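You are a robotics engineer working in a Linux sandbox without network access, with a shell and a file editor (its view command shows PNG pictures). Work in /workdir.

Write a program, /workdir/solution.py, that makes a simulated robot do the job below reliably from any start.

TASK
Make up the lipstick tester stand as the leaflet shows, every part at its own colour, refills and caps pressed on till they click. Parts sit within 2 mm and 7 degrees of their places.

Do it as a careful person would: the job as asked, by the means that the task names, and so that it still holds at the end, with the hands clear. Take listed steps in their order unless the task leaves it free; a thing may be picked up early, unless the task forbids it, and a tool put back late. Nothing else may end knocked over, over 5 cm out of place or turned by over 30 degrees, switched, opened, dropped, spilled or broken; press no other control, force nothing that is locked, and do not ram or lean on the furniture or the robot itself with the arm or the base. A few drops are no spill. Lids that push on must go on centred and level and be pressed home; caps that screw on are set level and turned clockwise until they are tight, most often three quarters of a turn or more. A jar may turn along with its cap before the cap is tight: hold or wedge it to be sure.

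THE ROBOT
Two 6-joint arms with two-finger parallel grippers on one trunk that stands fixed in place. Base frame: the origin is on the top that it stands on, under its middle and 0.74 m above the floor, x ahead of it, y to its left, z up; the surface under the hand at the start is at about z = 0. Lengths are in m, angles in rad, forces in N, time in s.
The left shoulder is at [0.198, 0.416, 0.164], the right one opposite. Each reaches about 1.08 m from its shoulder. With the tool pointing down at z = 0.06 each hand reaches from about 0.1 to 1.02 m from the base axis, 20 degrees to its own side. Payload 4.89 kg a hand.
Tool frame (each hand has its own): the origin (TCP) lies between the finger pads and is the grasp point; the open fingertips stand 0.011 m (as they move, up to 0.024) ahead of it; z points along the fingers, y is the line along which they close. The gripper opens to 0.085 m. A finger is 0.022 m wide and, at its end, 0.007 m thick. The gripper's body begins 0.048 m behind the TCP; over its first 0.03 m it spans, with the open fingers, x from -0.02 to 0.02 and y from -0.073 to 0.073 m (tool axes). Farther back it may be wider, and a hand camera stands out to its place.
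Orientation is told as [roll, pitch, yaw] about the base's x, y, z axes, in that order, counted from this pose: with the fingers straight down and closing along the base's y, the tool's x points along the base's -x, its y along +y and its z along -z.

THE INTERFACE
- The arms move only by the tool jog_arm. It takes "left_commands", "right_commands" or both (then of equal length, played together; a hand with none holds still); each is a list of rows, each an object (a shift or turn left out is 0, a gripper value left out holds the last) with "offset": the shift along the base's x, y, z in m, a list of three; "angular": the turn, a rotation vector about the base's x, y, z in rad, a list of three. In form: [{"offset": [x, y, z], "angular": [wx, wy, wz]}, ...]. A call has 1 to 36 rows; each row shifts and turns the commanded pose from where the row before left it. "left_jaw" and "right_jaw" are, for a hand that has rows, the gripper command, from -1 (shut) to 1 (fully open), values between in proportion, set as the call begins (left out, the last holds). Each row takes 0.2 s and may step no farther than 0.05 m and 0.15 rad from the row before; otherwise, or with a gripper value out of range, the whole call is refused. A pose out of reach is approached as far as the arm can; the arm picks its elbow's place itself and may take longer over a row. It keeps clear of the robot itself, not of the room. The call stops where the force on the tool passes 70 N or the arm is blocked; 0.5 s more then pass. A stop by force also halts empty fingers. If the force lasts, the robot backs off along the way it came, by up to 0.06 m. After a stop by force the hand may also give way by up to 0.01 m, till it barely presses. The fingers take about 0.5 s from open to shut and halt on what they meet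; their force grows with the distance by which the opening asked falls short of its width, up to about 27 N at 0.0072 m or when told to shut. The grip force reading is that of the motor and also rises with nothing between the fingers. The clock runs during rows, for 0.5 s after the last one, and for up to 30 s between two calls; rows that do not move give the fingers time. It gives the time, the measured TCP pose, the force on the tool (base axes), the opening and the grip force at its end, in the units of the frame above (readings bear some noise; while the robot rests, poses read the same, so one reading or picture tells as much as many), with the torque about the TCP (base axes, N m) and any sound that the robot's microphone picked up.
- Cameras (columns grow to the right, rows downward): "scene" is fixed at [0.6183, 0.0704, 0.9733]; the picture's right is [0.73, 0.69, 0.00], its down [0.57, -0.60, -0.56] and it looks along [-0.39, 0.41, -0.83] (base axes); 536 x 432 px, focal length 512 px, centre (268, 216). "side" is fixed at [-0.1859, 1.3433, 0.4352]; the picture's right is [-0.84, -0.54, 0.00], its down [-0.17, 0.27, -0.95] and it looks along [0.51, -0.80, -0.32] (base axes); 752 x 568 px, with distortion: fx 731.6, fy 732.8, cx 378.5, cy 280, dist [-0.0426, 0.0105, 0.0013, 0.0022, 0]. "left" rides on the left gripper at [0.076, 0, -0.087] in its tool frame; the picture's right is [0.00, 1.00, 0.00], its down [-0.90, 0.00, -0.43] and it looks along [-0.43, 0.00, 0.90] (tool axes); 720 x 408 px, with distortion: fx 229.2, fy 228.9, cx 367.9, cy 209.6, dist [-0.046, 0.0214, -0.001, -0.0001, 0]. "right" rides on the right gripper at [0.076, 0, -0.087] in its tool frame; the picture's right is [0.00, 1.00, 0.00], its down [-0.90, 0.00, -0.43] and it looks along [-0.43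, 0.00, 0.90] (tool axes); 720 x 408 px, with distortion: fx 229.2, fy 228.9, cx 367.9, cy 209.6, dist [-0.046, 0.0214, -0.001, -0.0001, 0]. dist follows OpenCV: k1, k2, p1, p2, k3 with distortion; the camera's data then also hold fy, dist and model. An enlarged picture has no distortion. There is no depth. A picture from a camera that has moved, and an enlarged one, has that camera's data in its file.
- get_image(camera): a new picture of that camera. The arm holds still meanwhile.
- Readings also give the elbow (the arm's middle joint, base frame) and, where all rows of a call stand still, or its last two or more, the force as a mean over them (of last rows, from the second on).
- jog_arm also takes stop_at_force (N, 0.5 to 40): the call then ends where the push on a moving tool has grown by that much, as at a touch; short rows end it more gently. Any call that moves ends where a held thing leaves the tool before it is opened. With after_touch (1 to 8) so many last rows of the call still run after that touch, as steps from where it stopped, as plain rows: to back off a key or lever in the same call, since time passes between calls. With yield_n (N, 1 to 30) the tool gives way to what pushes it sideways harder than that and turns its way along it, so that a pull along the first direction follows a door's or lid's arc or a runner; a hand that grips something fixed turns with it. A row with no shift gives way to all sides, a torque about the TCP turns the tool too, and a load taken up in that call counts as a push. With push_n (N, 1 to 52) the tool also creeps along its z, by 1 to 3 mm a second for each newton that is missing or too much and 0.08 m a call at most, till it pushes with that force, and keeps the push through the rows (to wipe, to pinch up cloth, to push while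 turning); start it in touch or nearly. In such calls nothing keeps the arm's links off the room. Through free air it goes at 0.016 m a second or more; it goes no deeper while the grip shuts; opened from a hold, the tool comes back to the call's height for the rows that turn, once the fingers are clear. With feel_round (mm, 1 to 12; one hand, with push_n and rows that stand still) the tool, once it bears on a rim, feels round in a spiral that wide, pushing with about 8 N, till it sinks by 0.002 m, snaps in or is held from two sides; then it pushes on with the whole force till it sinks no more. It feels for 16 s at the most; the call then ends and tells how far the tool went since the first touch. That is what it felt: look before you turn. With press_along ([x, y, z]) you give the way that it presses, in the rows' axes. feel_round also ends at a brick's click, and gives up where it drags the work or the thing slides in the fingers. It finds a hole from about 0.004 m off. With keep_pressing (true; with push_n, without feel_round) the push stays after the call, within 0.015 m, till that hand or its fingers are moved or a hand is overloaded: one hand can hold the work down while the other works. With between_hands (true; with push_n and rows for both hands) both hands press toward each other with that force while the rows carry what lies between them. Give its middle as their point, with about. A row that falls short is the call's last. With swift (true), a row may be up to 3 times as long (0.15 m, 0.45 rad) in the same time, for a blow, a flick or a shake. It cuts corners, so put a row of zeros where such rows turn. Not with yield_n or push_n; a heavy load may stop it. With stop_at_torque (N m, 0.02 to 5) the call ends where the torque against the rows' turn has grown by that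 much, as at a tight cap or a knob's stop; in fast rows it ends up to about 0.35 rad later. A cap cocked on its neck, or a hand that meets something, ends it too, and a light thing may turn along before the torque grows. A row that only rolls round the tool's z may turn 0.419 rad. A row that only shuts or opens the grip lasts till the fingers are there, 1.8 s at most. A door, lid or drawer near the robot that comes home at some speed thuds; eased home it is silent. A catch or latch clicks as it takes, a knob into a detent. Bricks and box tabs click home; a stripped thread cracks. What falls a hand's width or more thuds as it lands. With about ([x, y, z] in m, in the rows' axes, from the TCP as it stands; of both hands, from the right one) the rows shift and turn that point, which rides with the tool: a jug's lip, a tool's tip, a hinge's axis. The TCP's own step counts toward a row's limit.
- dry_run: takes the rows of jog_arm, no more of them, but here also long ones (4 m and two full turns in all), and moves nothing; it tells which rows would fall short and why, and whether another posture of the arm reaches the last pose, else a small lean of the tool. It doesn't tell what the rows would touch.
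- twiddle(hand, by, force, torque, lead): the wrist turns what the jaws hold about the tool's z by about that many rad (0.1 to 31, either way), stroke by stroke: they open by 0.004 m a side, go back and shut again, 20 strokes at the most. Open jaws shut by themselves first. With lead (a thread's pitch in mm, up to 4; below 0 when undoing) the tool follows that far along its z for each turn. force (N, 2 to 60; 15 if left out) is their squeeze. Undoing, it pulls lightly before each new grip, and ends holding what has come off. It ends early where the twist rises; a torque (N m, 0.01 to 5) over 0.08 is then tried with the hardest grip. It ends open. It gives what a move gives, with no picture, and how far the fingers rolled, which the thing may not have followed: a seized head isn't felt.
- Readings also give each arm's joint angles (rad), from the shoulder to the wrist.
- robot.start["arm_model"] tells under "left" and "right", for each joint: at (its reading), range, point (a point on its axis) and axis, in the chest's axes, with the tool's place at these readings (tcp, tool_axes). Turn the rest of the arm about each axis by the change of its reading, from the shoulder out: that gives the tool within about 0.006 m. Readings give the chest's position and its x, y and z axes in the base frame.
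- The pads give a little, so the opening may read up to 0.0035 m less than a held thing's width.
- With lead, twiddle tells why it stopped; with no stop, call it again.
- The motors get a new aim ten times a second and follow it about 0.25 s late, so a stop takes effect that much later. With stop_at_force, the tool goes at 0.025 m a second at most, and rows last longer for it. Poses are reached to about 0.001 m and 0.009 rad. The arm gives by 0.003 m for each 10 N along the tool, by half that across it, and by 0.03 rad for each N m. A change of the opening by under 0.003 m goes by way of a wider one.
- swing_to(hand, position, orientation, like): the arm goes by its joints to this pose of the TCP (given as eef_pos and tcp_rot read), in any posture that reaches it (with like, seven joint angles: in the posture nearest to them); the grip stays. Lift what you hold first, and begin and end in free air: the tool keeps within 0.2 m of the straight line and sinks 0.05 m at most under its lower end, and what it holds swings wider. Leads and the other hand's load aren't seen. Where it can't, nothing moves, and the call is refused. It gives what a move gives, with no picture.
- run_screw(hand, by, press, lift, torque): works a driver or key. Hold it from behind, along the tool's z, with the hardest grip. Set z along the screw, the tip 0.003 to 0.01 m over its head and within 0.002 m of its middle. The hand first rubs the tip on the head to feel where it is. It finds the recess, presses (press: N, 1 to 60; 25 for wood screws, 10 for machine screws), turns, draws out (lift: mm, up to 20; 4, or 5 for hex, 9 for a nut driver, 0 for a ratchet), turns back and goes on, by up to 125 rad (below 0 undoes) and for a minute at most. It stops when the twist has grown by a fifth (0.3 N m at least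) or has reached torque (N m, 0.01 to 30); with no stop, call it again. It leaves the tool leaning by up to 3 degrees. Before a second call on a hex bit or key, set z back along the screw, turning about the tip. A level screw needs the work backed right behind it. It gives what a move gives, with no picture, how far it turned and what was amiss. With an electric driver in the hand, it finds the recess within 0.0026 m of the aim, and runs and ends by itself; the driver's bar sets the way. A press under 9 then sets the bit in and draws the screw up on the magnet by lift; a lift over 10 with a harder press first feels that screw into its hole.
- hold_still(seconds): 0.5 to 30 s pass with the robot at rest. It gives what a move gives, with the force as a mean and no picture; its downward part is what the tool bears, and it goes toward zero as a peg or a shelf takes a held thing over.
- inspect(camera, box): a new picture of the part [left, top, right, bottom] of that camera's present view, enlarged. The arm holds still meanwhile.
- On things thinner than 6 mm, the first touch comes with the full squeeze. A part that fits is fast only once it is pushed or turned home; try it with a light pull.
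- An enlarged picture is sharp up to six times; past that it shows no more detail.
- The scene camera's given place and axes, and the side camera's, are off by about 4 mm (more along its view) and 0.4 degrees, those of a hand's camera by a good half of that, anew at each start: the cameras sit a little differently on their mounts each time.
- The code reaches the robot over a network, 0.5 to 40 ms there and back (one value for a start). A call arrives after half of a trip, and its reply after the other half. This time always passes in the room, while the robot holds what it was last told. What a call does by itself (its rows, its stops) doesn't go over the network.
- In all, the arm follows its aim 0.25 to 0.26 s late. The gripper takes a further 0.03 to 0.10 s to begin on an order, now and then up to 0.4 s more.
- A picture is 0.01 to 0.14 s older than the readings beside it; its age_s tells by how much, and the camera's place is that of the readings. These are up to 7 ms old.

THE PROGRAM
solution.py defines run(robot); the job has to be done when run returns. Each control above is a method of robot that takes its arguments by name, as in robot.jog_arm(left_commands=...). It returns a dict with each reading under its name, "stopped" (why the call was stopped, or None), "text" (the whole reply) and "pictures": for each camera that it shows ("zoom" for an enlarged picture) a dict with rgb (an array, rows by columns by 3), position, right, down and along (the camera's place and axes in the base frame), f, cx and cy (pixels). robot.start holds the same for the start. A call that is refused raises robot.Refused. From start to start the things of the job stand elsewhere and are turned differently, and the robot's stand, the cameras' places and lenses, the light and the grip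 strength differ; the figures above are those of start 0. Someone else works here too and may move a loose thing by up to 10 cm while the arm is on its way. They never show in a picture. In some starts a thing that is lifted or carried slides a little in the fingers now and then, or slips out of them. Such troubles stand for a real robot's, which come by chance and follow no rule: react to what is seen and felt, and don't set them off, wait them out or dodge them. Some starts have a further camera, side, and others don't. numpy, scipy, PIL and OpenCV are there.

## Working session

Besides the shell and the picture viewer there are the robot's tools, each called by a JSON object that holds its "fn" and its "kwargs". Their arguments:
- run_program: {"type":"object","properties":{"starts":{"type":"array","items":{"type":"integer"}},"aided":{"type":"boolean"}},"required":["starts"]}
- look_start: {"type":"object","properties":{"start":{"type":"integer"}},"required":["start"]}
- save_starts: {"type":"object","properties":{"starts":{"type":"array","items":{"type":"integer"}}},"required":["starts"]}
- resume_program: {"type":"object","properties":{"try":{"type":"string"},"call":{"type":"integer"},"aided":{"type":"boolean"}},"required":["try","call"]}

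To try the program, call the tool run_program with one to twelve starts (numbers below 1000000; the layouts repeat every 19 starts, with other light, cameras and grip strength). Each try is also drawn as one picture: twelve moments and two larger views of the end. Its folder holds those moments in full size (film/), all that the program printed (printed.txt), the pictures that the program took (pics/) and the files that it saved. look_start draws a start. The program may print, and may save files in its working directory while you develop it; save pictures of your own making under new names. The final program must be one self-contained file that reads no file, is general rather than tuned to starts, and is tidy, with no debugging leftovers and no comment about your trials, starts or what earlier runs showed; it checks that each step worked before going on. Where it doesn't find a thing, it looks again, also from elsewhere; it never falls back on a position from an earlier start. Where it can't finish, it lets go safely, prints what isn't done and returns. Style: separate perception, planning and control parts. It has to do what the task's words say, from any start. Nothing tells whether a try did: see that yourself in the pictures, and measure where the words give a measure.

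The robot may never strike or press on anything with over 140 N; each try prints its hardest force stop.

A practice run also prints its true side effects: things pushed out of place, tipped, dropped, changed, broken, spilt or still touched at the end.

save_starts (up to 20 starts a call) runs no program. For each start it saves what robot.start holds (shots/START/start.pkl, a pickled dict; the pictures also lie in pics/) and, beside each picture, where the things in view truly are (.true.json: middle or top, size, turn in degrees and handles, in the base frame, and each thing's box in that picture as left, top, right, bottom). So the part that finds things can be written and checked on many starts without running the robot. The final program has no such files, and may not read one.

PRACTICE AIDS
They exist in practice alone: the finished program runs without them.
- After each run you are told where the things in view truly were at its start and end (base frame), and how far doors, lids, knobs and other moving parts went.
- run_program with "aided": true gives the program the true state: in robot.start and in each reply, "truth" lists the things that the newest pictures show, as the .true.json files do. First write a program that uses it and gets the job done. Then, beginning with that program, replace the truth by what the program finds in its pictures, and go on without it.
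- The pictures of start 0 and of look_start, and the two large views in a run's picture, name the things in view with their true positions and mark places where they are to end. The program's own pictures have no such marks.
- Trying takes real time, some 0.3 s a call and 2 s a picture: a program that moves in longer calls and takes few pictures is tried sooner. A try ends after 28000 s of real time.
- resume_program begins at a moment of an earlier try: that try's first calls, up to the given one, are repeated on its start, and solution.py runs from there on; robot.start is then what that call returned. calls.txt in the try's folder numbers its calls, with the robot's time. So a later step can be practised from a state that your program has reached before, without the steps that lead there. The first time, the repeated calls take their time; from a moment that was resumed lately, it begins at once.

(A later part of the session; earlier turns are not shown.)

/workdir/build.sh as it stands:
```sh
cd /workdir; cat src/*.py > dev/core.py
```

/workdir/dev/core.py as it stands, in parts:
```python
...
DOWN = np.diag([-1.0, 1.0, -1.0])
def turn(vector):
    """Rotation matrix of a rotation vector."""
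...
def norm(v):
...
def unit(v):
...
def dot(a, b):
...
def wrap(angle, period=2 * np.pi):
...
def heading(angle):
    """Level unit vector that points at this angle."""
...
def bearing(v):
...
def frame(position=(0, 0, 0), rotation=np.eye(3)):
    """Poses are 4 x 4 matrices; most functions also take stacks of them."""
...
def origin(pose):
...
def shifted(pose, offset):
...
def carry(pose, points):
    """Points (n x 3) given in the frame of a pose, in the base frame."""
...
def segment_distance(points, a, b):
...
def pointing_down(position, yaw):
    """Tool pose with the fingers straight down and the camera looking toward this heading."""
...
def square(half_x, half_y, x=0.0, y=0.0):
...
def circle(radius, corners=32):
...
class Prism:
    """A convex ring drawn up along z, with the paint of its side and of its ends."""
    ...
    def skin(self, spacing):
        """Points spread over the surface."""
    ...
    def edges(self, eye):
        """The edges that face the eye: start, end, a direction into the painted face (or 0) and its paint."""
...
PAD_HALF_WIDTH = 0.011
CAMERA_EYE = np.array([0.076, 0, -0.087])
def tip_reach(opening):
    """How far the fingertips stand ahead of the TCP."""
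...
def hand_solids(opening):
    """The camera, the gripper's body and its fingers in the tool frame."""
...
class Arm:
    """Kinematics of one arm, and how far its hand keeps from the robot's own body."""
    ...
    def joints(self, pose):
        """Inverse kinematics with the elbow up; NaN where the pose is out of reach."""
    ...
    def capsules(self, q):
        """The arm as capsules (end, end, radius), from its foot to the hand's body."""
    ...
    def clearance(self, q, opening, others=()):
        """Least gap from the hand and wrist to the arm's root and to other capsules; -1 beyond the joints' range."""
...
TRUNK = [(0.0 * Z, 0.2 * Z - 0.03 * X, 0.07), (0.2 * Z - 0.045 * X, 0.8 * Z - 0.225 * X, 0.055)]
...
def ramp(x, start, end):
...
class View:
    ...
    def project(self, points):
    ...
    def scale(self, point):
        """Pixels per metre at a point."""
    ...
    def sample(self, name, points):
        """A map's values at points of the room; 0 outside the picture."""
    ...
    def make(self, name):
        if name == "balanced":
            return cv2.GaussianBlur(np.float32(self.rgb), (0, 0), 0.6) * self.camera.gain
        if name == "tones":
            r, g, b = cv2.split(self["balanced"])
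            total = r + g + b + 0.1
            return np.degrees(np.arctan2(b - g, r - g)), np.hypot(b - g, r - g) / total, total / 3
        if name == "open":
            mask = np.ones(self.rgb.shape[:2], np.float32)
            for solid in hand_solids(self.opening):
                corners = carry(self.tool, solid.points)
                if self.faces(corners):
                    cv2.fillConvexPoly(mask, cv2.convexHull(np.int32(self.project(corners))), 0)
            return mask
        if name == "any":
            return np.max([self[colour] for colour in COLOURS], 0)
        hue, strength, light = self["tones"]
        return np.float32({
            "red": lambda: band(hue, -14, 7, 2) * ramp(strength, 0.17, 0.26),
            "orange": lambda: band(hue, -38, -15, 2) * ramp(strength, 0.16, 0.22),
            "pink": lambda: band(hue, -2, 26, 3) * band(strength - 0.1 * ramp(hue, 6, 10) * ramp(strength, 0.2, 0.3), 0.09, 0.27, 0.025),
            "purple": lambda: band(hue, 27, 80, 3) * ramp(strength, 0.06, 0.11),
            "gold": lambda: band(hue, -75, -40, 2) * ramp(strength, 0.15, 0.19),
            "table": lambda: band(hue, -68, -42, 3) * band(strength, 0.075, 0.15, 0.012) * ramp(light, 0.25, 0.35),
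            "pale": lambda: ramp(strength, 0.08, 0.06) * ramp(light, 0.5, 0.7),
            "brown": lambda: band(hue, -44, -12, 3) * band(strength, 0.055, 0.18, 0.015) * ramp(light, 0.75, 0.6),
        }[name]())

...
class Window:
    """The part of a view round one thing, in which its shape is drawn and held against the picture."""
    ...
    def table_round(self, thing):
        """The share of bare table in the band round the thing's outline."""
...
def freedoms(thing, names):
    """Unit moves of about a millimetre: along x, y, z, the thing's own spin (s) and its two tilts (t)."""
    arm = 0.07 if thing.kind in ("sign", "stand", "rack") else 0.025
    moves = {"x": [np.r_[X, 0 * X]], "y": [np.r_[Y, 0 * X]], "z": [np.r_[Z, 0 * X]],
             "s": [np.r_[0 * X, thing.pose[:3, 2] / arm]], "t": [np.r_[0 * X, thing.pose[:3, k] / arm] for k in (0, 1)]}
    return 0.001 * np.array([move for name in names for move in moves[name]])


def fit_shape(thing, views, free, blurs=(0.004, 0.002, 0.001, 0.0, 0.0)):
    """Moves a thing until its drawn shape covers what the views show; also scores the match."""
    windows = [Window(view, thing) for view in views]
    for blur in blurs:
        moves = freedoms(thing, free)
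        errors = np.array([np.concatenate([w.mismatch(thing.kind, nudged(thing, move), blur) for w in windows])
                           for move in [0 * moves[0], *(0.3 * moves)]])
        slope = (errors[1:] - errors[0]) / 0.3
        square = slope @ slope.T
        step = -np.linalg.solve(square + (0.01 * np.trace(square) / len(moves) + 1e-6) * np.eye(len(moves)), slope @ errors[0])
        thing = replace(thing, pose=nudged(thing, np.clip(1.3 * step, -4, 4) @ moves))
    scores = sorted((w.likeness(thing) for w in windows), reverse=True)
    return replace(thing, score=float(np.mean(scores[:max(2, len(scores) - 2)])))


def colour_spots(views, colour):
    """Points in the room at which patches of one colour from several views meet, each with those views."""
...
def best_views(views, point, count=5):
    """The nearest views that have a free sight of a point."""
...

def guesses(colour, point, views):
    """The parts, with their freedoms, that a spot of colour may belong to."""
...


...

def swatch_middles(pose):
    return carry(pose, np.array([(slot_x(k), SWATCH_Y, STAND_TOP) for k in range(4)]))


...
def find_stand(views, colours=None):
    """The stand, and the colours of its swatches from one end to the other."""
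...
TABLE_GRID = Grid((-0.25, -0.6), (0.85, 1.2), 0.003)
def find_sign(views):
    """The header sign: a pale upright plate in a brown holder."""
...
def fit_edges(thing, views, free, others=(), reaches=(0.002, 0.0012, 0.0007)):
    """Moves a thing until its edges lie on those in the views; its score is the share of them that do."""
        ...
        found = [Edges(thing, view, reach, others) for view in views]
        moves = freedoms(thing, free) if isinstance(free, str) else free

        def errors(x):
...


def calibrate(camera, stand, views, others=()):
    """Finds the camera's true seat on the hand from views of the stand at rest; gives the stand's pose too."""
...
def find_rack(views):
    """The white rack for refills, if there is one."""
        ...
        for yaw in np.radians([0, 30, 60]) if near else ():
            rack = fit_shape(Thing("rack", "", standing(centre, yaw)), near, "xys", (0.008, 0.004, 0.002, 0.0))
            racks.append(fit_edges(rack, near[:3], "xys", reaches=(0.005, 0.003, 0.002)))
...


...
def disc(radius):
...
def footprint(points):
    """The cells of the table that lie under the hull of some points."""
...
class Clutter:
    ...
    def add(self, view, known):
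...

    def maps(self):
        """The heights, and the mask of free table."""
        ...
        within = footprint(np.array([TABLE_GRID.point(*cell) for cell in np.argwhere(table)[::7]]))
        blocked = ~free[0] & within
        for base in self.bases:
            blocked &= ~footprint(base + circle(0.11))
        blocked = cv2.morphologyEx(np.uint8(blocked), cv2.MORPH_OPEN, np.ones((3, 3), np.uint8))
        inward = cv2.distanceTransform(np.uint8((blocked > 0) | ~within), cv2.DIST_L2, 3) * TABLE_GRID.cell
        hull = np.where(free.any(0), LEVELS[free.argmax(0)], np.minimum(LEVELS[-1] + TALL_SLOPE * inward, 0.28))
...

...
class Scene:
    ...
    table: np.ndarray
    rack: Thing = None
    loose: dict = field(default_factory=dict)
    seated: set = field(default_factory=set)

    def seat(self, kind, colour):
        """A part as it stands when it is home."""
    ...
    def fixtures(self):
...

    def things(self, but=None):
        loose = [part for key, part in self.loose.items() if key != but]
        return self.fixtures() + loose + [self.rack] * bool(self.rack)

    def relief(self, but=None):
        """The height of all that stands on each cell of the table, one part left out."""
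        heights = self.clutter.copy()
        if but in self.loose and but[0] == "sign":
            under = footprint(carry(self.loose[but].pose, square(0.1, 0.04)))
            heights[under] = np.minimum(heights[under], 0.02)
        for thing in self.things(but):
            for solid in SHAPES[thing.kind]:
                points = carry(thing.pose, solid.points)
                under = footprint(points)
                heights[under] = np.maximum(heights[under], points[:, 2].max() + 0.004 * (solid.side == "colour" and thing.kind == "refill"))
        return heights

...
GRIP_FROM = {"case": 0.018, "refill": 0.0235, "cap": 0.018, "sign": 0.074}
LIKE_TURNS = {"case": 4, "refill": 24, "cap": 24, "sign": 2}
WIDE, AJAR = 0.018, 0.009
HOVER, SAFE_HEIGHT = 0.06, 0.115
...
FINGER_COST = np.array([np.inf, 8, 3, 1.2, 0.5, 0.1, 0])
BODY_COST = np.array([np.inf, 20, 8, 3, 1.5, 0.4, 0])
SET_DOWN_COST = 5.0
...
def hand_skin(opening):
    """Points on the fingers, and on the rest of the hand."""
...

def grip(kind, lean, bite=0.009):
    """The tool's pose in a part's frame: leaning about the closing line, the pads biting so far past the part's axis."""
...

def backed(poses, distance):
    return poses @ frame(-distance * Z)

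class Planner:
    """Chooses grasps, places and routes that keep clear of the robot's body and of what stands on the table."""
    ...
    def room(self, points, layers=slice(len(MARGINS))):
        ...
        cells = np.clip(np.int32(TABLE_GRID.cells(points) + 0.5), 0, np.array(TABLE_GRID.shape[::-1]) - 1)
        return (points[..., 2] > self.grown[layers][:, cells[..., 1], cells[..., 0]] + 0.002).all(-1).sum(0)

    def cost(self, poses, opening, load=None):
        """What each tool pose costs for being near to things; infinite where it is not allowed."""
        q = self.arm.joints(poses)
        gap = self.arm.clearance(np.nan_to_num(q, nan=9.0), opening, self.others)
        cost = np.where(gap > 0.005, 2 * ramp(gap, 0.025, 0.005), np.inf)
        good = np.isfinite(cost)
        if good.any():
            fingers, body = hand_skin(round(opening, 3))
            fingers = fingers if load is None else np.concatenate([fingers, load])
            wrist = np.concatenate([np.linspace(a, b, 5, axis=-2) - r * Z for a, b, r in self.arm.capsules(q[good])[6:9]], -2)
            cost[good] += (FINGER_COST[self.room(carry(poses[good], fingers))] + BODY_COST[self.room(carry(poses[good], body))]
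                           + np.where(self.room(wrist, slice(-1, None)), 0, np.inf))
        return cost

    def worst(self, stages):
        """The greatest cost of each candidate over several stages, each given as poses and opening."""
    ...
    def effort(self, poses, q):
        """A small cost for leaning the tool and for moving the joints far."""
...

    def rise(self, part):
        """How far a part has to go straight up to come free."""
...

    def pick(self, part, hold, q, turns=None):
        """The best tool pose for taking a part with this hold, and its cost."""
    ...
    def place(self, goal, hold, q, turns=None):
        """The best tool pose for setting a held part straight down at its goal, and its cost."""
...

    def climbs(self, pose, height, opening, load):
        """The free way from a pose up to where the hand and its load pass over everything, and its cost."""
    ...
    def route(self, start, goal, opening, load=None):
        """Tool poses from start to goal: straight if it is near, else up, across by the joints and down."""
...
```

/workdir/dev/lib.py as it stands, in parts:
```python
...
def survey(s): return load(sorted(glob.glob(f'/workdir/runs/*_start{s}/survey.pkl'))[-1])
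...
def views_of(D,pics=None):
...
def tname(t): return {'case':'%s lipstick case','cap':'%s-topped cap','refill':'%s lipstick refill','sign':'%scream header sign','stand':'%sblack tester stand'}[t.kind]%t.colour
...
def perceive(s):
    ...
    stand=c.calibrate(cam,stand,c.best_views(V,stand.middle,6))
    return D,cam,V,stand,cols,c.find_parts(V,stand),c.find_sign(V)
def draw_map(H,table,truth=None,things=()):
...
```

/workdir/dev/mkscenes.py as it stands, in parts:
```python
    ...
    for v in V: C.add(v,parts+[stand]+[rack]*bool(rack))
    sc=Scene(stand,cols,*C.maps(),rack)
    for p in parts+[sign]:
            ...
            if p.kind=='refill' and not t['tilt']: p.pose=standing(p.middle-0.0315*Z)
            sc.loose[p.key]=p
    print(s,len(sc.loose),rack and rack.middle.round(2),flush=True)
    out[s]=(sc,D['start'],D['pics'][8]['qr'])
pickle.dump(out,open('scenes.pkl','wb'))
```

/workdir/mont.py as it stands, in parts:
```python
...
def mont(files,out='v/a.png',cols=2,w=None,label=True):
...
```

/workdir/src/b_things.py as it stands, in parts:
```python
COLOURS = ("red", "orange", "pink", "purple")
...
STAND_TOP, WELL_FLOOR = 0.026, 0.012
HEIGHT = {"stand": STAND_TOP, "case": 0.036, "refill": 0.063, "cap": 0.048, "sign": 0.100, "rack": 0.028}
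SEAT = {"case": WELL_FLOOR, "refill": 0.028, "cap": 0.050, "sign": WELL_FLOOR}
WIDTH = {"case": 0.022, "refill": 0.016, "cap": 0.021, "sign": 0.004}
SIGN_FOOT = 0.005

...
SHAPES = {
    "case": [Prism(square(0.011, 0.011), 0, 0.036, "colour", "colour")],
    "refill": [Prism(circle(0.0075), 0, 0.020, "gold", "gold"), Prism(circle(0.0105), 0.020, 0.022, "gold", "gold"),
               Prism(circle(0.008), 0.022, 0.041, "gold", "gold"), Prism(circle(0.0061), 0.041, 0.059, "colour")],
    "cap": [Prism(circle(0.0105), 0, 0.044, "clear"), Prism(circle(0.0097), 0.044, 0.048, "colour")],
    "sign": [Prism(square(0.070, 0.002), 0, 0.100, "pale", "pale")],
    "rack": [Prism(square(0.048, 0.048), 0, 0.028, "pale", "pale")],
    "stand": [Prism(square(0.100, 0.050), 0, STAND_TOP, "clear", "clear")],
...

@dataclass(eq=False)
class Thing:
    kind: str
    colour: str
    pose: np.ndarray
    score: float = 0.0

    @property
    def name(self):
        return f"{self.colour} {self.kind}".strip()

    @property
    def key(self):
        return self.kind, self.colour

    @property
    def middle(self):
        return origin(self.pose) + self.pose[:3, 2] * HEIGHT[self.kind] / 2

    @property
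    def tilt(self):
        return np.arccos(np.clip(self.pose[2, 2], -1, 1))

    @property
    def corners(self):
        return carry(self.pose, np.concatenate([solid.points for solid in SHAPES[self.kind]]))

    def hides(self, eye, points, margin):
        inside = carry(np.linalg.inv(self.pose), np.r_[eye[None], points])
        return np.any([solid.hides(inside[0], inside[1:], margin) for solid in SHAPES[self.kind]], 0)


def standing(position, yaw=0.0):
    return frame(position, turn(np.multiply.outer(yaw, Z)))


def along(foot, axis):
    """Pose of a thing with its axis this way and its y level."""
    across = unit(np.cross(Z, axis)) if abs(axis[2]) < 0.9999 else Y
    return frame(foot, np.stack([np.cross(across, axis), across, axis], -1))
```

```bash
cd /workdir && python - <<'E'
s=open('src/d_fine.py').read()
s=s.replace('"xys", (0.008, 0.004, 0.002, 0.0))','"xys", (0.008, 0.008, 0.005, 0.004, 0.002, 0.002, 0.0))')
open('src/d_fine.py','w').write(s)
s=open('src/b_things.py').read()
s=s.replace('''    "rack": [Prism(square(0.048''','''    "holder": [Prism(square(0.078, 0.022), 0, 0.018, "brown", "brown")],
    "rack": [Prism(square(0.048''')
s=s.replace('"rack": 0.028}','"holder": 0.018, "rack": 0.028}')
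open('src/b_things.py','w').write(s)
s=open('src/e_map.py').read()
s=s.replace('''    def maps(self):''','''    def maps(self, holder):''')
s=s.replace('''        blocked = ~free[0] & within
        for base in self.bases:
            blocked &= ~footprint(base + circle(0.11))
''','''        blocked = ~free[0] & (cv2.erode(np.uint8(within), disc(0.045)) > 0)
        for base in self.bases:
            blocked &= ~footprint(base + circle(0.11))
        if holder:
            blocked &= ~footprint(carry(holder.pose, square(0.086, 0.03)))
''')
s=s.replace('''np.uint8((blocked > 0) | ~within), cv2''','''np.uint8((blocked > 0) | ~cv2.dilate(np.uint8(table), disc(0.003)).astype(bool)), cv2''')
s=s.replace('''    rack: Thing = None
''','''    rack: Thing = None
    holder: Thing = None
''')
a=s.index('    def things(self')
s=s[:a]+'''    def things(self, but=None):
        """All known things but one part, and but the refill that this part would cover."""
        covered = ("refill", but[1]) if but and but[0] == "cap" else None
        things = self.fixtures() + list(self.loose.values()) + [self.rack, self.holder]
        return [thing for thing in things if thing and thing.key not in (but, covered)]

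    def relief(self, but=None):
        """The height of what stands on each cell of the table."""
        heights = self.clutter.copy()
        for thing in self.things(but):
            for solid in SHAPES[thing.kind]:
                points = carry(thing.pose, solid.points)
                under = footprint(points)
                heights[under] = np.maximum(heights[under], points[:, 2].max())
        return heights
'''
open('src/e_map.py','w').write(s)

s=open('src/f_plan.py').read()
a=s.index('def grip('); b=s.index('def backed(')
s=s[:a]+'''@dataclass(eq=False)
class Hold:
    """A way to hold a part: the tool's pose in its frame, and the opening on the way there."""
    pose: np.ndarray
    opening: float
    doubt: float
    turns: int
    fits: bool


def make_hold(kind, lean, bite=0.009, start=None, play=WIDE, askew=False):
    """The tool leans about its closing line; the pads begin at a height on the part and bite so far past its axis."""
    rotation = turn(np.radians(lean) * Y) @ DOWN
    height = (start or GRIP_FROM[kind]) - bite * rotation[2, 2] + PAD_HALF_WIDTH * abs(rotation[0, 2])
    pose = frame(height * Z + (bite - tip_reach(WIDTH[kind])) * rotation[:, 2], rotation)
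    doubt = 200 * (0.009 - bite) + 200 * (WIDE - play) + 3 * askew + bool(start)
    return Hold(pose, WIDTH[kind] * (1.4 if askew else 1) + play, doubt, 24 if askew else LIKE_TURNS[kind],
                not start and not askew and -30 <= lean <= 76)


def usual_holds(part):
    leans = (0, 10, -10, 20, -20, 30, -30, 40) + (() if part.kind == "sign" else (50, 60, 68, 75, -45, -55))
    bites = (0.009,) if part.tilt < 0.3 else (0.009, 0.006, 0.004, 0.0025, 0.001)
    return [make_hold(part.kind, lean, bite) for lean in leans for bite in bites]


def awkward_holds(part):
    """Holds for a part that is hard to get at; most are only good for moving it to a better place."""
    if part.kind == "sign":
        return []
    if part.tilt < 0.3:
        return [make_hold(part.kind, lean, bite, None, play, askew) for lean in (-45, -30, -15, 0, 15, 30, 40, 50, 60)
                for play in (WIDE, AJAR) for bite, askew in ((0.009, False), (0.005, False), (0.001, False), (0.009, True), (-0.004, False))
                if part.kind == "case" or (bite > 0.002 and not askew)]
    return [make_hold(part.kind, side * lean, bite, start, play) for side in (1, -1) for lean in range(44, 140, 8)
            for bite in (0.009, 0.006, 0.004, 0.0025, 0.001) for start in (None, 0.016, 0.010, 0.004) for play in (WIDE, AJAR)]


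def like_poses(part, count):
    """The poses that differ from a part's own by equal turns about its axis."""
    return part.pose @ standing(np.zeros(3), np.arange(count) * 2 * np.pi / count)


'''+s[b:]
a=s.index('    def cost(self'); b=s.index('    def worst(')
s=s[:a]+'''    def cost(self, poses, opening, load=None):
        """What each tool pose costs for being near to things; infinite where it is not allowed."""
        fingers, body = hand_skin(round(opening, 3))
        cost = np.full(len(poses), np.inf)
        index = np.flatnonzero(self.room(carry(poses, square(PAD_HALF_WIDTH, opening / 2) + tip_reach(opening) * Z), slice(1)))
        q = self.arm.joints(poses[index])
        gap = self.arm.clearance(np.nan_to_num(q, nan=9.0), opening, self.others)
        index, q, gap = (a[gap > 0.003] for a in (index, q, gap))
        wrist = np.concatenate([np.linspace(a, b, 5, axis=-2) - r * Z for a, b, r in self.arm.capsules(q)[6:9]], -2)
        fingers = fingers if load is None else np.concatenate([fingers, load])
        cost[index] = (2 * ramp(gap, 0.025, 0.007) + 8 * ramp(gap, 0.007, 0.003) + np.where(self.room(wrist, slice(-1, None)), 0, np.inf)
                       + FINGER_COST[self.room(carry(poses[index], fingers))] + BODY_COST[self.room(carry(poses[index], body))])
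        return cost

'''+s[b:]
s=s.replace("cells[..., 0]] + 0.002)","cells[..., 0]] + 0.0012)")
a=s.index('    def pick(self'); b=s.index('    def climbs(')
s=s[:a]+'''    def picks(self, part, holds, q):
        """For each hold that can be had: its cost, the best tool pose for it, and the hold; the cheapest first."""
        found = []
        for opening, turns in sorted({(hold.opening, hold.turns) for hold in holds}):
            group = [hold for hold in holds if (hold.opening, hold.turns) == (opening, turns)]
            poses = (like_poses(part, turns) @ np.array([hold.pose for hold in group])[:, None]).reshape(-1, 4, 4)
            cost = self.worst([(poses, WIDTH[part.kind]), (poses, opening), (shifted(poses, rise(part) * Z), WIDTH[part.kind])]
                              + [(backed(poses, HOVER * share), opening) for share in (0.3, 0.6, 1)]) + self.effort(poses, q)
            found += [(costs.min() + hold.doubt, options[costs.argmin()], hold) for hold, costs, options
                      in zip(group, cost.reshape(-1, turns), poses.reshape(-1, turns, 4, 4)) if np.isfinite(costs.min())]
        return sorted(found, key=lambda pick: pick[0])

    def lowering(self, poses, kind, lift, q):
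        """The cost of lowering a held part to each of these tool poses, letting go and rising again."""
        return self.worst([(shifted(poses, lift * share * Z), WIDTH[kind] + AJAR) for share in (0, 0.3, 0.6, 1)]) + self.effort(poses, q)

    def fitting(self, part, hold, q):
        """The cost of pressing a held part home, and the best pose of the part for that."""
        goals = like_poses(self.scene.seat(*part.key), LIKE_TURNS[part.kind])
        cost = self.lowering(goals @ hold, part.kind, SAFE_HEIGHT - SEAT[part.kind], q)
        marks = carry(np.linalg.inv(shifted(goals @ hold, 0.03 * Z)), swatch_middles(self.scene.stand.pose)).reshape(-1, 3)
        hidden = np.any([solid.hides(CAMERA_EYE, marks, 0.005) for solid in hand_solids(WIDTH[part.kind])[1:]], 0)
        cost += 0.3 * hidden.reshape(-1, 4).sum(1)
        return cost.min(), goals[cost.argmin()]

    def free_spots(self, near, count=3):
        """Places on the table with room all round, within easy reach, the nearest first."""
        room = cv2.distanceTransform(np.uint8(self.scene.table & (self.heights == 0)), cv2.DIST_L2, 5) * TABLE_GRID.cell
        cells = np.argwhere(room[::4, ::4] > 0.03) * 4
        points = np.c_[TABLE_GRID.low + TABLE_GRID.cell * cells[:, ::-1], np.zeros(len(cells))]
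        reach = norm((points - self.arm.base)[:, :2])
        cost = norm(points - near) + 12 * np.maximum(0.08 - room[tuple(cells.T)], 0) + 5 * np.maximum(abs(reach - 0.36) - 0.1, 0)
        spots = []
        for point in points[np.argsort(cost)[:400]]:
            if len(spots) < count and all(norm(point - spot) > 0.05 for spot in spots):
                spots.append(point)
        return spots

    def setting_down(self, part, hold, q):
        """The cost of putting a held part on a free spot, standing or else lying, and its pose there."""
        spots = np.array(self.free_spots(part.middle)).reshape(-1, 1, 3)
        yaws = np.radians(np.arange(0, 360, 15))
        upright = standing(spots, yaws).reshape(-1, 4, 4)
        level = turn(np.pi / 2 * Y) @ turn(np.multiply.outer(np.arange(4) * np.pi / 2, Z))
        lying = (standing(spots + LYING_HEIGHT[part.kind] * Z, yaws)[:, :, None]
                 @ frame(-HEIGHT[part.kind] / 2 * X, level)).reshape(-1, 4, 4)
        goals = np.concatenate([upright, lying])
        outward = dot(goals[:, :3, 2], unit((origin(goals) - self.arm.base) * (1, 1, 0)))
        cost = self.lowering(goals @ hold, part.kind, 0.04, q) + np.where(goals[:, 2, 2] > 0.5, 0, 5 - 1.5 * outward)
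        return (cost.min(), goals[cost.argmin()]) if len(goals) else (np.inf, None)

    def transfer(self, part, q):
        """The best way to take a part: the tool's pose, the hold, and whether it can go home in that hold."""
        least, best = np.inf, None
        for holds in (usual_holds, awkward_holds):
            if least > SET_DOWN_COST + 3:
                picks = self.picks(part, holds(part), q)
                for cost, pose, hold in picks:
                    if hold.fits and cost < least:
                        cost += self.fitting(part, hold.pose, self.arm.joints(pose))[0]
                        if cost < least:
                            least, best = cost, (pose, hold, True)
                for cost, pose, hold in picks[:8] if part.kind != "sign" else ():
                    if cost + SET_DOWN_COST < least:
                        cost += SET_DOWN_COST + self.setting_down(part, hold.pose, self.arm.joints(pose))[0]
                        if cost < least:
                            least, best = cost, (pose, hold, False)
        return least, best

'''+s[b:]
a=s.index('    def rise(self'); b=s.index('    def picks(')
s=s[:a]+s[b:]
s=s.replace('''class Planner:''','''def rise(part):
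    """How far a part has to go straight up to come free."""
    return 0.012 if part.corners[:, 2].min() < 0.003 else 0.03


class Planner:''')
s=s.replace('LIKE_TURNS =','LYING_HEIGHT = {"case": 0.011, "refill": 0.0105, "cap": 0.0105}\nLIKE_TURNS =')
open('src/f_plan.py','w').write(s)
E
sh build.sh; cd dev; sed -i "s/sc=Scene(stand,cols,\*C.maps(),rack)/holder=Thing('holder','',shifted(sign.pose,-SIGN_FOOT*Z)); sc=Scene(stand,cols,*C.maps(holder),rack,holder)/; s/            sc.loose\[p.key\]=p/            if p.tilt>1.: p.pose=shifted(p.pose,(t['centre'][2]-p.middle[2])*Z)\n            sc.loose[p.key]=p/" mkscenes.py
cat > pl1.py <<'E'
from lib import *
from core import *
import time
S=pickle.load(open('scenes.pkl','rb'))
for s in map(int,sys.argv[1:]):
    sc,start,_=S[s]; arm,rarm=Arm('left',start),Arm('right',start); others=TRUNK+rarm.capsules(np.array([0.5,0,1.05,2.62,np.pi/2,0.6]))
    cur=pointing_down(np.array([.36,.42,.24]),0.); t0=time.time(); o=[]
    for kind in('case','refill','cap','sign'):
        keys=sorted([k for k in sc.loose if k[0]==kind],key=lambda k:norm((sc.seat(*k).middle-arm.base)[:2]))
        for k in keys:
          for rep in range(3):
            p=sc.loose[k]; P=Planner(arm,others,sc,k); q=arm.joints(cur); c,b=P.transfer(p,q); w=WIDTH[kind]
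            if b is None: o.append(f'{p.name}:NONE r={norm((p.middle-arm.base)[:2]):.3f}'); break
            pose,H,direct=b; hold=H.pose; lean=np.degrees(np.arccos(min(1,-hold[2,2])))*np.sign(hold[2,0])
            r1=Planner(arm,others,sc).route(cur,backed(pose,HOVER),H.opening)
            load=carry(np.linalg.inv(pose),np.concatenate([carry(p.pose,x.skin(.008)) for x in SHAPES[kind]]))
            if direct: c2,g=P.fitting(p,hold,q); top=shifted(g@hold,(SAFE_HEIGHT-SEAT[kind])*Z)
            else: c2,g=P.setting_down(p,hold,q); top=shifted(g@hold,.04*Z)
            r2=P.route(shifted(pose,rise(p)*Z),top,w,load); cur=top
            if c>3.5 or r1 is None or r2 is None or rep: o.append('%s c%.1f/%.1f l%.0f d%.1f%s%s%s'%(p.name,c,c2,lean,H.doubt,'' if direct else ' STAND' if g[2,2]>.5 else ' LAY',' R1' if r1 is None else '',' R2' if r2 is None else ''))
            if direct: break
            sc.loose[k]=replace(p,pose=g)
          sc.loose.pop(k); sc.seated.add(k)
    print(s,'%.0fs'%(time.time()-t0),'; '.join(o),flush=True)
E
export OMP_NUM_THREADS=1; python mkscenes.py | grep None; (python pl1.py 0 1 2 3 4 5 6 7 8 > o1.txt &  python pl1.py 9 10 11 12 13 14 15 16 17 18 > o2.txt; wait); cat o1.txt o2.txt
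```

```text
0 4s orange refill c5.3/2.2 l68 d1.6
1 4s orange case c16.7/1.6 l50 d4.4
2 4s 
3 4s 
4 4s pink case c6.0/2.2 l50 d1.6
5 3s 
6 6s orange refill c17.2/1.5 l68 d4.4 STAND; orange refill c0.7/0.5 l0 d0.0
7 4s orange case c10.0/1.0 l-30 d3.0 STAND; orange case c1.8/1.1 l-10 d0.0
8 3s orange refill c7.3/3.2 l75 d1.3
9 4s 
10 3s orange refill c5.8/2.1 l68 d1.3
11 4s 
12 8s purple refill c12.1/1.7 l68 d2.6 STAND; purple refill c0.7/0.4 l10 d0.0
13 4s purple case c7.0/1.3 l50 d3.4
14 4s orange refill c3.6/1.7 l40 d0.0
15 4s 
16 4s 
17 4s 
18 4s orange refill c5.0/2.4 l68 d1.6
```

```bash
cd /workdir && python - <<'E'
s=open('src/c_see.py').read()
a=s.index('def guesses('); b=s.index('def swatch_middles')
s=s[:a]+s[b:]
s=s.replace('''"""Unit moves of about a millimetre: along x, y, z, the thing's own spin (s) and its two tilts (t)."""''','''"""Unit moves of about a millimetre: along x, y and z, round the upright (w), and the thing's two tilts (t)."""''')
s=s.replace('''"s": [np.r_[0 * X, thing.pose[:3, 2] / arm]]''','''"w": [np.r_[0 * X, Z / arm]]''')
s=s.replace('''        moves = freedoms(thing, free)
        errors''','''        moves = freedoms(thing, free) if isinstance(free, str) else free
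        errors''')
s=s.replace('''            "pale": lambda''','''            "grey": lambda: ramp(strength, 0.085, 0.06),
            "pale": lambda''')
s=s.replace('"xys"','"xyw"')
open('src/c_see.py','w').write(s)
s=open('src/d_fine.py').read().replace('"xys"','"xyw"')
s+='''

def floors(point, supports):
    """The heights at which a thing may rest at this place."""
    found = [0.0]
    for support in supports:
        half = SHAPES[support.kind][0].ring[0, :2]
        if (abs(carry(np.linalg.inv(support.pose), point[None])[0, :2]) < half).all():
            found += [HEIGHT[support.kind]] + [RACK_FLOOR] * (support.kind == "rack")
    return found


def settled(part, eye, supports):
    """The part moved along the line of sight until it rests on the nearest surface."""
    lowest = part.corners[:, 2].min()
    drop = min((floor - lowest for floor in floors(part.middle, supports)), key=abs)
    sight = part.middle - eye
    return replace(part, pose=shifted(part.pose, sight * drop / sight[2])) if abs(drop) < 0.008 else part


def bore_contrast(case, views):
    """How much darker the middle of a case's mouth is than its corners, in the views that face it."""
    middle, corners = (carry(case.pose, ring + 0.0355 * Z) for ring in (circle(0.0035, 8), square(0.0088, 0.0088)))
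    facing = [v for v in views if unit(v.eye - case.middle) @ case.pose[:3, 2] > 0.35]
    return np.mean([1 - np.median(v.sample("light", middle)) / max(np.median(v.sample("light", corners)), 0.05) for v in facing] or [0])


def body_way(point, views, paint, reach, tilts, floor):
    """The direction from a part's foot to its coloured end, read from the paint of its body, and how sure that is."""
    tilts, headings = np.meshgrid(np.radians(tilts), np.radians(np.arange(0, 360, 12)))
    ways = (np.sin(tilts)[..., None] * heading(headings) + np.cos(tilts)[..., None] * Z).reshape(-1, 3)
    share = np.mean([v.sample(paint, point - ways[:, None] * np.linspace(0.014, reach, 6)[:, None]).mean(1) for v in views], 0)
    share *= point[2] - reach * ways[:, 2] > floor - 0.003
    return ways[share.argmax()], share.max()


def guesses(colour, point, views, floor):
    """The parts that a spot of colour may belong to."""
    foot, height = point * (1, 1, 0) + floor * Z, point[2] - floor
    found = []
    if 0.008 < height < 0.036:
        found += [Thing("case", colour, standing(foot, yaw)) for yaw in np.radians([0, 30, 60])]
    if 0.003 < height < 0.02:
        found += [Thing("case", colour, along(foot + 0.011 * Z - 0.018 * way, way)) for way in heading(np.radians([0, 45, 90, 135]))]
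    if 0.034 < height < 0.06:
        found.append(Thing("cap", colour, standing(foot)))
    if -0.004 < height < 0.022:
        way, share = body_way(point, views, "grey", 0.04, [90], floor)
        found += [Thing("cap", colour, along(foot + 0.0105 * Z - 0.045 * way, way))] * int(share > 0.3)
    way, share = body_way(point, views, "gold", 0.046, [0, 20, 45, 65, 80, 95], floor)
    return found + [Thing("refill", colour, along(point - 0.05 * way, way))] * int(share > 0.25)


def posture(part):
    """The freedoms that a loose part has in the way that it stands or lies."""
    if part.kind == "refill" and (part.tilt > 1e-6 or origin(part.pose)[2] > 0.004):
        return "xyzt"
    return "xy" if part.kind in ("cap", "refill") and part.tilt < 0.1 else "xyw"


def turned_over(part):
    return replace(part, pose=part.pose @ frame(HEIGHT[part.kind] * Z, DOWN))


def recognise(guess, views, supports):
    """Fits a guess to the views and scores it by its colours and by its edges."""
    part = fit_shape(guess, views, "xyzt" if guess.kind == "refill" else posture(guess))
    if part.score < 0.2:
        return part
    shape_score = part.score
    if part.kind == "refill" and part.tilt < 0.35:
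        part = replace(part, pose=standing(part.middle * (1, 1, 0) + min(floors(part.middle, supports), key=lambda floor: abs(
            floor - origin(part.pose)[2] - (RACK_FLOOR == floor) * 0.002)) * Z))
    part = fit_edges(part, views[:3], posture(part), reaches=(0.003, 0.002))
    if part.kind == "refill":
        part = settled(part, views[0].eye, supports)
    score = (shape_score + part.score) / 2
    if part.kind == "case":
        part = max(part, turned_over(part), key=lambda case: bore_contrast(case, views) - 0.08 * (case.tilt > 3))
        score *= 0.5 + 0.5 * ramp(bore_contrast(part, views), 0.05, 0.2)
    return replace(part, score=float(score))


def find_parts(views, fixtures, supports):
    """All loose cases, refills and caps that the views show, best match first."""
    parts = []
    for colour in COLOURS:
        for point, seen_in in colour_spots(views, colour):
            if any(thing.contains(point, 0.004) for thing in fixtures):
                continue
            near = seen_in[:5]
            for floor in floors(point, supports):
                for guess in guesses(colour, point, near, floor):
                    if floor or guess.kind == "refill" or max(Window(v, guess).table_round(guess) for v in near) > 0.3:
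                        parts.append(recognise(guess, near, supports))
    kept = []
    for part in sorted(parts, key=lambda p: -p.score):
        if part.score > 0.25 and all(segment_distance(part.middle, *other.ends) > 0.016 for other in kept):
            kept.append(part)
    return kept
'''
open('src/d_fine.py','w').write(s)
s=open('src/c_see.py').read()
s=s.replace('''        if name == "any":''','''        if name == "light":
            return self["tones"][2]
        if name == "any":''')
open('src/c_see.py','w').write(s)
s=open('src/b_things.py').read()
s=s.replace('SIGN_FOOT = 0.005','SIGN_FOOT, RACK_FLOOR = 0.005, 0.008')
s=s.replace('''    def hides(self''','''    @property
    def ends(self):
        return origin(self.pose), 2 * self.middle - origin(self.pose)

    def contains(self, point, margin):
        inside = carry(np.linalg.inv(self.pose), point[None])[0]
        return any((solid.normals @ inside - solid.bounds).max() < margin for solid in SHAPES[self.kind])

    def hides(self''')
open('src/b_things.py','w').write(s)
E
sh build.sh; cd dev; python - <<'E'
s=open('lib.py').read()
s=s.replace("return D,cam,V,stand,cols,c.find_parts(V,stand),c.find_sign(V)","rack=c.find_rack(V); return D,cam,V,stand,cols,c.find_parts(V,[stand],[stand]+[rack]*bool(rack)),c.find_sign(V)")
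open('lib.py','w').write(s)
E
cat > p1.py <<'E'
from lib import *
from core import *
import time
for s in map(int,sys.argv[1:]):
    t0=time.time(); D,cam,V,stand,cols,parts,sign=perceive(s); T=D['truth']
    bias=stand.middle-T['black tester stand']['centre']
    false=[]; got={}
    for p in parts+[sign]:
        t=T[tname(p)]; e=(p.middle-t['centre']-bias)*1000
        if norm(e)<8 and abs(np.degrees(p.tilt)-t['tilt'])<15: got[p.name]=(p.score,norm(e),p,t)
        else: false.append('%s %.2f %s t%.0f'%(p.name,p.score,p.middle.round(2),np.degrees(p.tilt)))
    miss=[n for n in [f'{c} {k}' for c in COLOURS for k in('case','cap','refill')]+['sign'] if n not in got]
    ks=lambda k:[v for n,v in got.items() if n.endswith(k)] or [(0,0)]
    print(s,'%.0fs'%(time.time()-t0),' '.join('%s %.2f/%.1f'%(k,min(v[0] for v in ks(k)),max(v[1] for v in ks(k))) for k in('case','cap','refill','sign')),
      'bore %.2f'%min(bore_contrast(v[2],best_views(V,v[2].middle)) for v in ks('case')),'yaw',max(abs(round(np.degrees(wrap(bearing(v[2].pose[:3,0])-np.radians(v[3]['yaw']),np.pi/2)))) for v in ks('case')),[(round(np.degrees(v[2].tilt)),v[3]['tilt']) for v in ks('refill') if v[2].tilt>.06 or v[3]['tilt']],'MISS' if miss else '',miss or '',false,flush=True)
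E
export OMP_NUM_THREADS=1; (python p1.py 0 1 2 3 4 5 6 7 8 > o1.txt &  python p1.py 9 10 11 12 13 14 15 16 17 18 > o2.txt; wait); cat o1.txt o2.txt
```

```text
0 5s case 0.63/0.7 cap 0.58/0.8 refill 0.59/3.2 sign 0.81/0.7 bore 0.63 yaw 1 [(103, 98)]   ['orange case 0.35 [ 0.3  -0.24  0.02] t180']
1 5s case 0.49/1.8 cap 0.47/1.5 refill 0.41/1.0 sign 0.68/1.1 bore 0.57 yaw 3 []   []
2 5s case 0.67/0.8 cap 0.62/1.1 refill 0.61/1.3 sign 0.58/1.4 bore 0.62 yaw 1 []   ['orange case 0.49 [ 0.3  -0.24  0.02] t0', 'pink cap 0.34 [0.24 0.77 0.01] t90', 'orange refill 0.27 [0.25 0.15 0.01] t79']
3 5s case 0.59/1.0 cap 0.58/1.1 refill 0.56/1.5 sign 0.63/1.0 bore 0.61 yaw 1 []   ['orange case 0.40 [ 0.3  -0.19  0.01] t90']
4 4s case 0.61/0.6 cap 0.62/0.8 refill 0.55/6.7 sign 0.89/0.7 bore 0.55 yaw 1 [(0, 6)]   ['orange case 0.29 [ 0.3  -0.2   0.02] t180']
5 5s case 0.55/1.1 cap 0.54/1.1 refill 0.49/1.2 sign 0.50/0.7 bore 0.62 yaw 3 [] MISS ['purple refill'] ['pink refill 0.81 [ 0.2  -0.08  0.03] t0', 'purple cap 0.38 [ 0.56 -0.04  0.02] t0', 'orange case 0.34 [ 0.3  -0.7   0.02] t0']
6 5s case 0.63/1.0 cap 0.63/1.2 refill 0.49/1.4 sign 0.80/0.9 bore 0.64 yaw 4 [(98, 97)]   ['orange case 0.40 [ 0.31 -0.19  0.01] t90', 'orange cap 0.34 [0.22 0.33 0.01] t90']
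7 4s case 0.64/1.5 cap 0.60/1.6 refill 0.61/1.3 sign 0.87/0.7 bore 0.64 yaw 1 []   ['orange case 0.50 [ 0.3  -0.19  0.01] t90']
8 5s case 0.50/0.8 cap 0.56/0.8 refill 0.45/1.2 sign 0.63/0.5 bore 0.63 yaw 1 [(98, 96)]   ['orange case 0.34 [ 0.31 -0.25  0.02] t0']
9 5s case 0.68/1.2 cap 0.59/1.1 refill 0.44/2.4 sign 0.57/1.6 bore 0.61 yaw 2 [(3, 0)]   ['orange case 0.32 [ 0.31 -0.2   0.02] t180']
10 6s case 0.56/1.0 cap 0.52/0.4 refill 0.41/3.4 sign 0.82/3.0 bore 0.41 yaw 3 [(100, 98)]   ['orange case 0.31 [ 0.3  -0.19  0.02] t0', 'orange cap 0.28 [0.22 0.3  0.01] t90']
11 5s case 0.48/1.0 cap 0.56/0.7 refill 0.52/1.5 sign 0.85/1.7 bore 0.62 yaw 3 []   ['orange case 0.30 [ 0.3  -0.19  0.02] t0', 'pink case 0.27 [0.31 0.61 0.04] t0']
12 5s case 0.71/0.9 cap 0.62/1.1 refill 0.54/1.5 sign 0.71/3.9 bore 0.68 yaw 4 [(67, 68)]   ['orange case 0.49 [ 0.3  -0.19  0.02] t0', 'pink cap 0.40 [0.27 0.62 0.04] t90']
13 5s case 0.57/1.1 cap 0.59/1.5 refill 0.51/1.7 sign 0.83/1.3 bore 0.53 yaw 4 []   ['orange case 0.29 [ 0.3  -0.19  0.02] t180']
14 5s case 0.58/1.4 cap 0.59/0.6 refill 0.54/0.9 sign 0.73/2.3 bore 0.67 yaw 2 []   ['orange refill 0.34 [0.24 0.2  0.02] t65', 'orange case 0.31 [ 0.31 -0.19  0.02] t180']
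15 4s case 0.70/0.7 cap 0.63/1.0 refill 0.56/1.9 sign 0.65/0.6 bore 0.70 yaw 2 []   ['orange case 0.31 [ 0.3  -0.19  0.02] t0']
16 5s case 0.70/1.3 cap 0.60/1.0 refill 0.46/7.7 sign 0.82/0.6 bore 0.69 yaw 2 [(0, 4)]   ['orange case 0.56 [ 0.3  -0.19  0.01] t90']
17 5s case 0.62/1.3 cap 0.53/1.9 refill 0.46/1.4 sign 0.78/4.7 bore 0.64 yaw 3 []   ['orange case 0.32 [ 0.31 -0.24  0.02] t0']
18 5s case 0.60/1.2 cap 0.58/1.4 refill 0.42/2.9 sign 0.61/1.4 bore 0.64 yaw 2 [(100, 97)]   ['orange case 0.58 [ 0.3  -0.19  0.01] t90']
```

```bash
cd /workdir/dev && cat > c4.py <<'E'
from lib import *
from core import *
ims=[]
for s in range(19):
    D=survey(s); cam,V=views_of(D); stand,cols=find_stand(V); calibrate(cam,stand,best_views(V,stand.middle,6)); o=[]
    bias=find_stand(V)[0].middle*0
    for c in('red','pink','purple'):
        t=D['truth'][f'{c} lipstick refill']
        if t['tilt']>10: continue
        p=np.array(t['centre'])+.018*Z; hs=[]
        for v in best_views(V,p,4):
            u,w=v.project(p[None])[0]; k=int(v.scale(p)*.005)+1
            H,S,L=[cv2.getRectSubPix(np.float32(m),(2*k+1,2*k+1),(u,w)).ravel() for m in v['tones']]; i=np.argsort(-H*(S>.06))[:max(3,len(H)//4)]
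            hs.append((np.median(H[i]),np.median(S[i]),np.median(L[i])))
            if s==5 and c!='red': ims.append(cv2.resize(cv2.getRectSubPix(np.uint8(np.clip(v['balanced'][...,::-1]*130,0,255)),(50,50),(u,w)),(200,200),interpolation=cv2.INTER_CUBIC))
        o.append('%s h%.0f s%.2f l%.2f'%(c,*np.median(hs,0)))
    print(s,' | '.join(o))
mont(ims,'/workdir/v/a.png',cols=4)
E
python c4.py
```

```text
0 red h1 s0.45 l0.50 | pink h11 s0.18 l1.04 | purple h48 s0.20 l0.76
1 red h-3 s0.38 l0.53 | pink h9 s0.15 l0.92 | purple h36 s0.23 l0.45
2 red h3 s0.46 l0.61 | pink h13 s0.18 l1.14 | purple h45 s0.29 l0.56
3 red h1 s0.44 l0.51 | pink h12 s0.17 l1.27 | purple h41 s0.25 l0.50
4 red h1 s0.47 l0.57 | pink h13 s0.17 l1.17 | purple h42 s0.28 l0.55
5 red h-2 s0.43 l0.49 | pink h11 s0.16 l1.27 | purple h40 s0.25 l0.57
6 red h1 s0.46 l0.46 | pink h13 s0.18 l1.12 | purple h46 s0.25 l0.55
7 red h1 s0.45 l0.44 | pink h11 s0.18 l1.01 | purple h43 s0.20 l0.62
8 red h0 s0.47 l0.66 | pink h10 s0.17 l1.15 | purple h42 s0.25 l0.53
9 red h0 s0.46 l0.44 | pink h13 s0.17 l1.19 | purple h44 s0.24 l0.56
10 red h1 s0.41 l0.60 | pink h12 s0.16 l1.15 | purple h41 s0.25 l0.50
11 red h0 s0.46 l0.41 | pink h11 s0.17 l1.12 | purple h43 s0.25 l0.54
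12 red h-1 s0.48 l0.46 | pink h10 s0.18 l0.98
13 red h2 s0.47 l0.62 | pink h10 s0.17 l0.89 | purple h46 s0.23 l0.61
14 red h65 s0.25 l0.46 | pink h10 s0.18 l1.13 | purple h41 s0.28 l0.46
15 red h1 s0.40 l0.45 | pink h13 s0.18 l1.02 | purple h44 s0.27 l0.55
16 red h2 s0.44 l0.51 | pink h11 s0.18 l1.13 | purple h44 s0.27 l0.55
17 red h2 s0.47 l0.53 | pink h13 s0.16 l1.31 | purple h42 s0.27 l0.47
18 red h2 s0.44 l0.69 | pink h12 s0.17 l1.13 | purple h44 s0.25 l0.53
```

View /workdir/v/a.png

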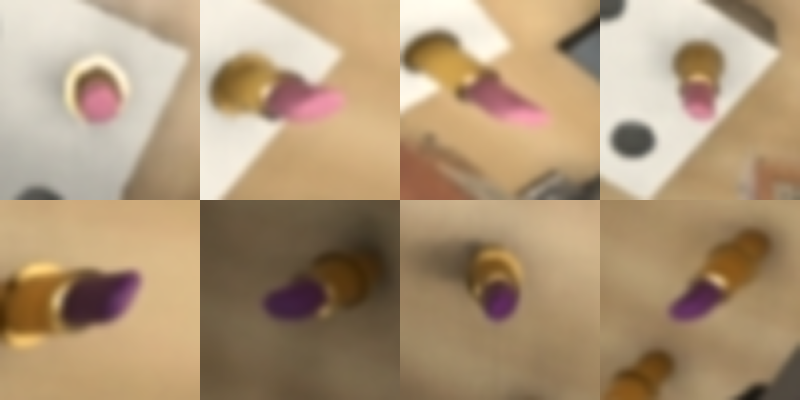

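```bash
cd /workdir && python - <<'E'
s=open('src/d_fine.py').read()
s=s.replace('''            near = seen_in[:5]
''','''            near, nearest = seen_in[:5], best_views(views, point, 4)
            if max(COLOURS, key=lambda name: sum(v.sample(name, point + circle(0.002, 6)).sum() for v in nearest)) != colour:
                continue
''')
s=s.replace("score *= 0.5 + 0.5 * ramp(bore_contrast(part, views), 0.05, 0.2)","score *= 0.4 + 0.6 * ramp(bore_contrast(part, views), 0.15, 0.45)")
s=s.replace("    return replace(part, score=float(score))\n","    return replace(part, score=float(score) * (1 if part.tilt < 0.3 or part.kind == \"refill\" else 0.8))\n")
s=s.replace('''        half = SHAPES[support.kind][0].ring[0, :2]
        if (abs(carry(np.linalg.inv(support.pose), point[None])[0, :2]) < half).all():
            found += [HEIGHT[support.kind]] + [RACK_FLOOR] * (support.kind == "rack")
''','''        beyond = (abs(carry(np.linalg.inv(support.pose), point[None])[0, :2]) - SHAPES[support.kind][0].ring[0, :2]).max()
        found += [HEIGHT[support.kind]] * int(beyond < 0) + [RACK_FLOOR] * int(support.kind == "rack" and beyond < 0.015)
''')
s=s.replace('''        part = replace(part, pose=standing(part.middle * (1, 1, 0) + min(floors(part.middle, supports), key=lambda floor: abs(
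            floor - origin(part.pose)[2] - (RACK_FLOOR == floor) * 0.002)) * Z))
''','''        floor = min(floors(part.middle, supports), key=lambda floor: abs(floor - origin(part.pose)[2]))
        part = replace(part, pose=standing(part.middle * (1, 1, 0) + floor * Z))
''')
s=s.replace("            for floor in floors(point, supports):\n","            for floor in set(floors(point, supports)) - {RACK_FLOOR}:\n")
open('src/d_fine.py','w').write(s)
E
sh build.sh; cd dev; export OMP_NUM_THREADS=1; (python p1.py 0 1 2 3 4 5 6 7 8 > o1.txt &  python p1.py 9 10 11 12 13 14 15 16 17 18 > o2.txt; wait); cat o1.txt o2.txt | sed 's/sign.*bore/bore/'
```

```text
0 5s case 0.63/0.7 cap 0.58/0.8 refill 0.59/3.2 bore 0.63 yaw 1 [(103, 98)]   []
1 5s case 0.49/1.8 cap 0.47/1.5 refill 0.41/1.0 bore 0.57 yaw 3 []   []
2 5s case 0.67/0.8 cap 0.62/1.1 refill 0.61/1.3 bore 0.62 yaw 1 []   ['orange case 0.28 [ 0.31 -0.24  0.02] t0', 'pink cap 0.28 [0.24 0.77 0.01] t90', 'orange refill 0.27 [0.25 0.15 0.01] t79']
3 5s case 0.59/1.0 cap 0.58/1.1 refill 0.56/1.5 bore 0.61 yaw 1 []   ['orange case 0.26 [ 0.3  -0.19  0.02] t0']
4 4s case 0.61/0.6 cap 0.62/0.8 refill 0.60/2.5 bore 0.55 yaw 1 [(6, 6)]   []
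5 4s case 0.55/1.1 cap 0.54/1.1 refill 0.49/1.2 bore 0.62 yaw 3 []   ['purple cap 0.38 [ 0.56 -0.04  0.02] t0', 'orange case 0.27 [ 0.3  -0.7   0.02] t0']
6 5s case 0.63/1.0 cap 0.63/1.2 refill 0.49/1.4 bore 0.64 yaw 4 [(98, 97)]   ['orange cap 0.27 [0.22 0.33 0.01] t90']
7 5s case 0.64/1.5 cap 0.60/1.6 refill 0.61/1.3 bore 0.64 yaw 1 []   []
8 4s case 0.50/0.8 cap 0.56/0.8 refill 0.45/1.2 bore 0.63 yaw 1 [(98, 96)]   ['orange case 0.27 [ 0.31 -0.25  0.02] t0']
9 5s case 0.68/1.2 cap 0.59/1.1 refill 0.44/2.4 bore 0.61 yaw 2 [(3, 0)]   []
10 5s case 0.56/1.0 cap 0.52/0.4 refill 0.41/3.4 bore 0.41 yaw 3 [(100, 98)]   []
11 4s case 0.48/1.0 cap 0.56/0.7 refill 0.52/1.5 bore 0.62 yaw 3 []   []
12 5s case 0.71/0.9 cap 0.62/1.1 refill 0.54/1.5 bore 0.68 yaw 4 [(67, 68)]   ['orange case 0.49 [ 0.3  -0.19  0.02] t0']
13 4s case 0.57/1.1 cap 0.59/1.5 refill 0.51/1.7 bore 0.53 yaw 4 []   []
14 5s case 0.58/1.4 cap 0.59/0.6 refill 0.54/0.9 bore 0.67 yaw 2 []   ['orange refill 0.34 [0.24 0.2  0.02] t65']
15 4s case 0.70/0.7 cap 0.63/1.0 refill 0.56/1.9 bore 0.70 yaw 2 []   []
16 5s case 0.70/1.3 cap 0.60/1.0 refill 0.56/1.3 bore 0.69 yaw 2 [(4, 4)]   ['orange case 0.26 [ 0.31 -0.19  0.02] t0']
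17 5s case 0.62/1.3 cap 0.53/1.9 refill 0.46/1.4 bore 0.64 yaw 3 []   ['orange case 0.26 [ 0.31 -0.24  0.02] t0']
18 5s case 0.60/1.2 cap 0.58/1.4 refill 0.42/2.9 bore 0.64 yaw 2 [(100, 97)]   ['orange case 0.26 [ 0.3  -0.19  0.02] t0']
```

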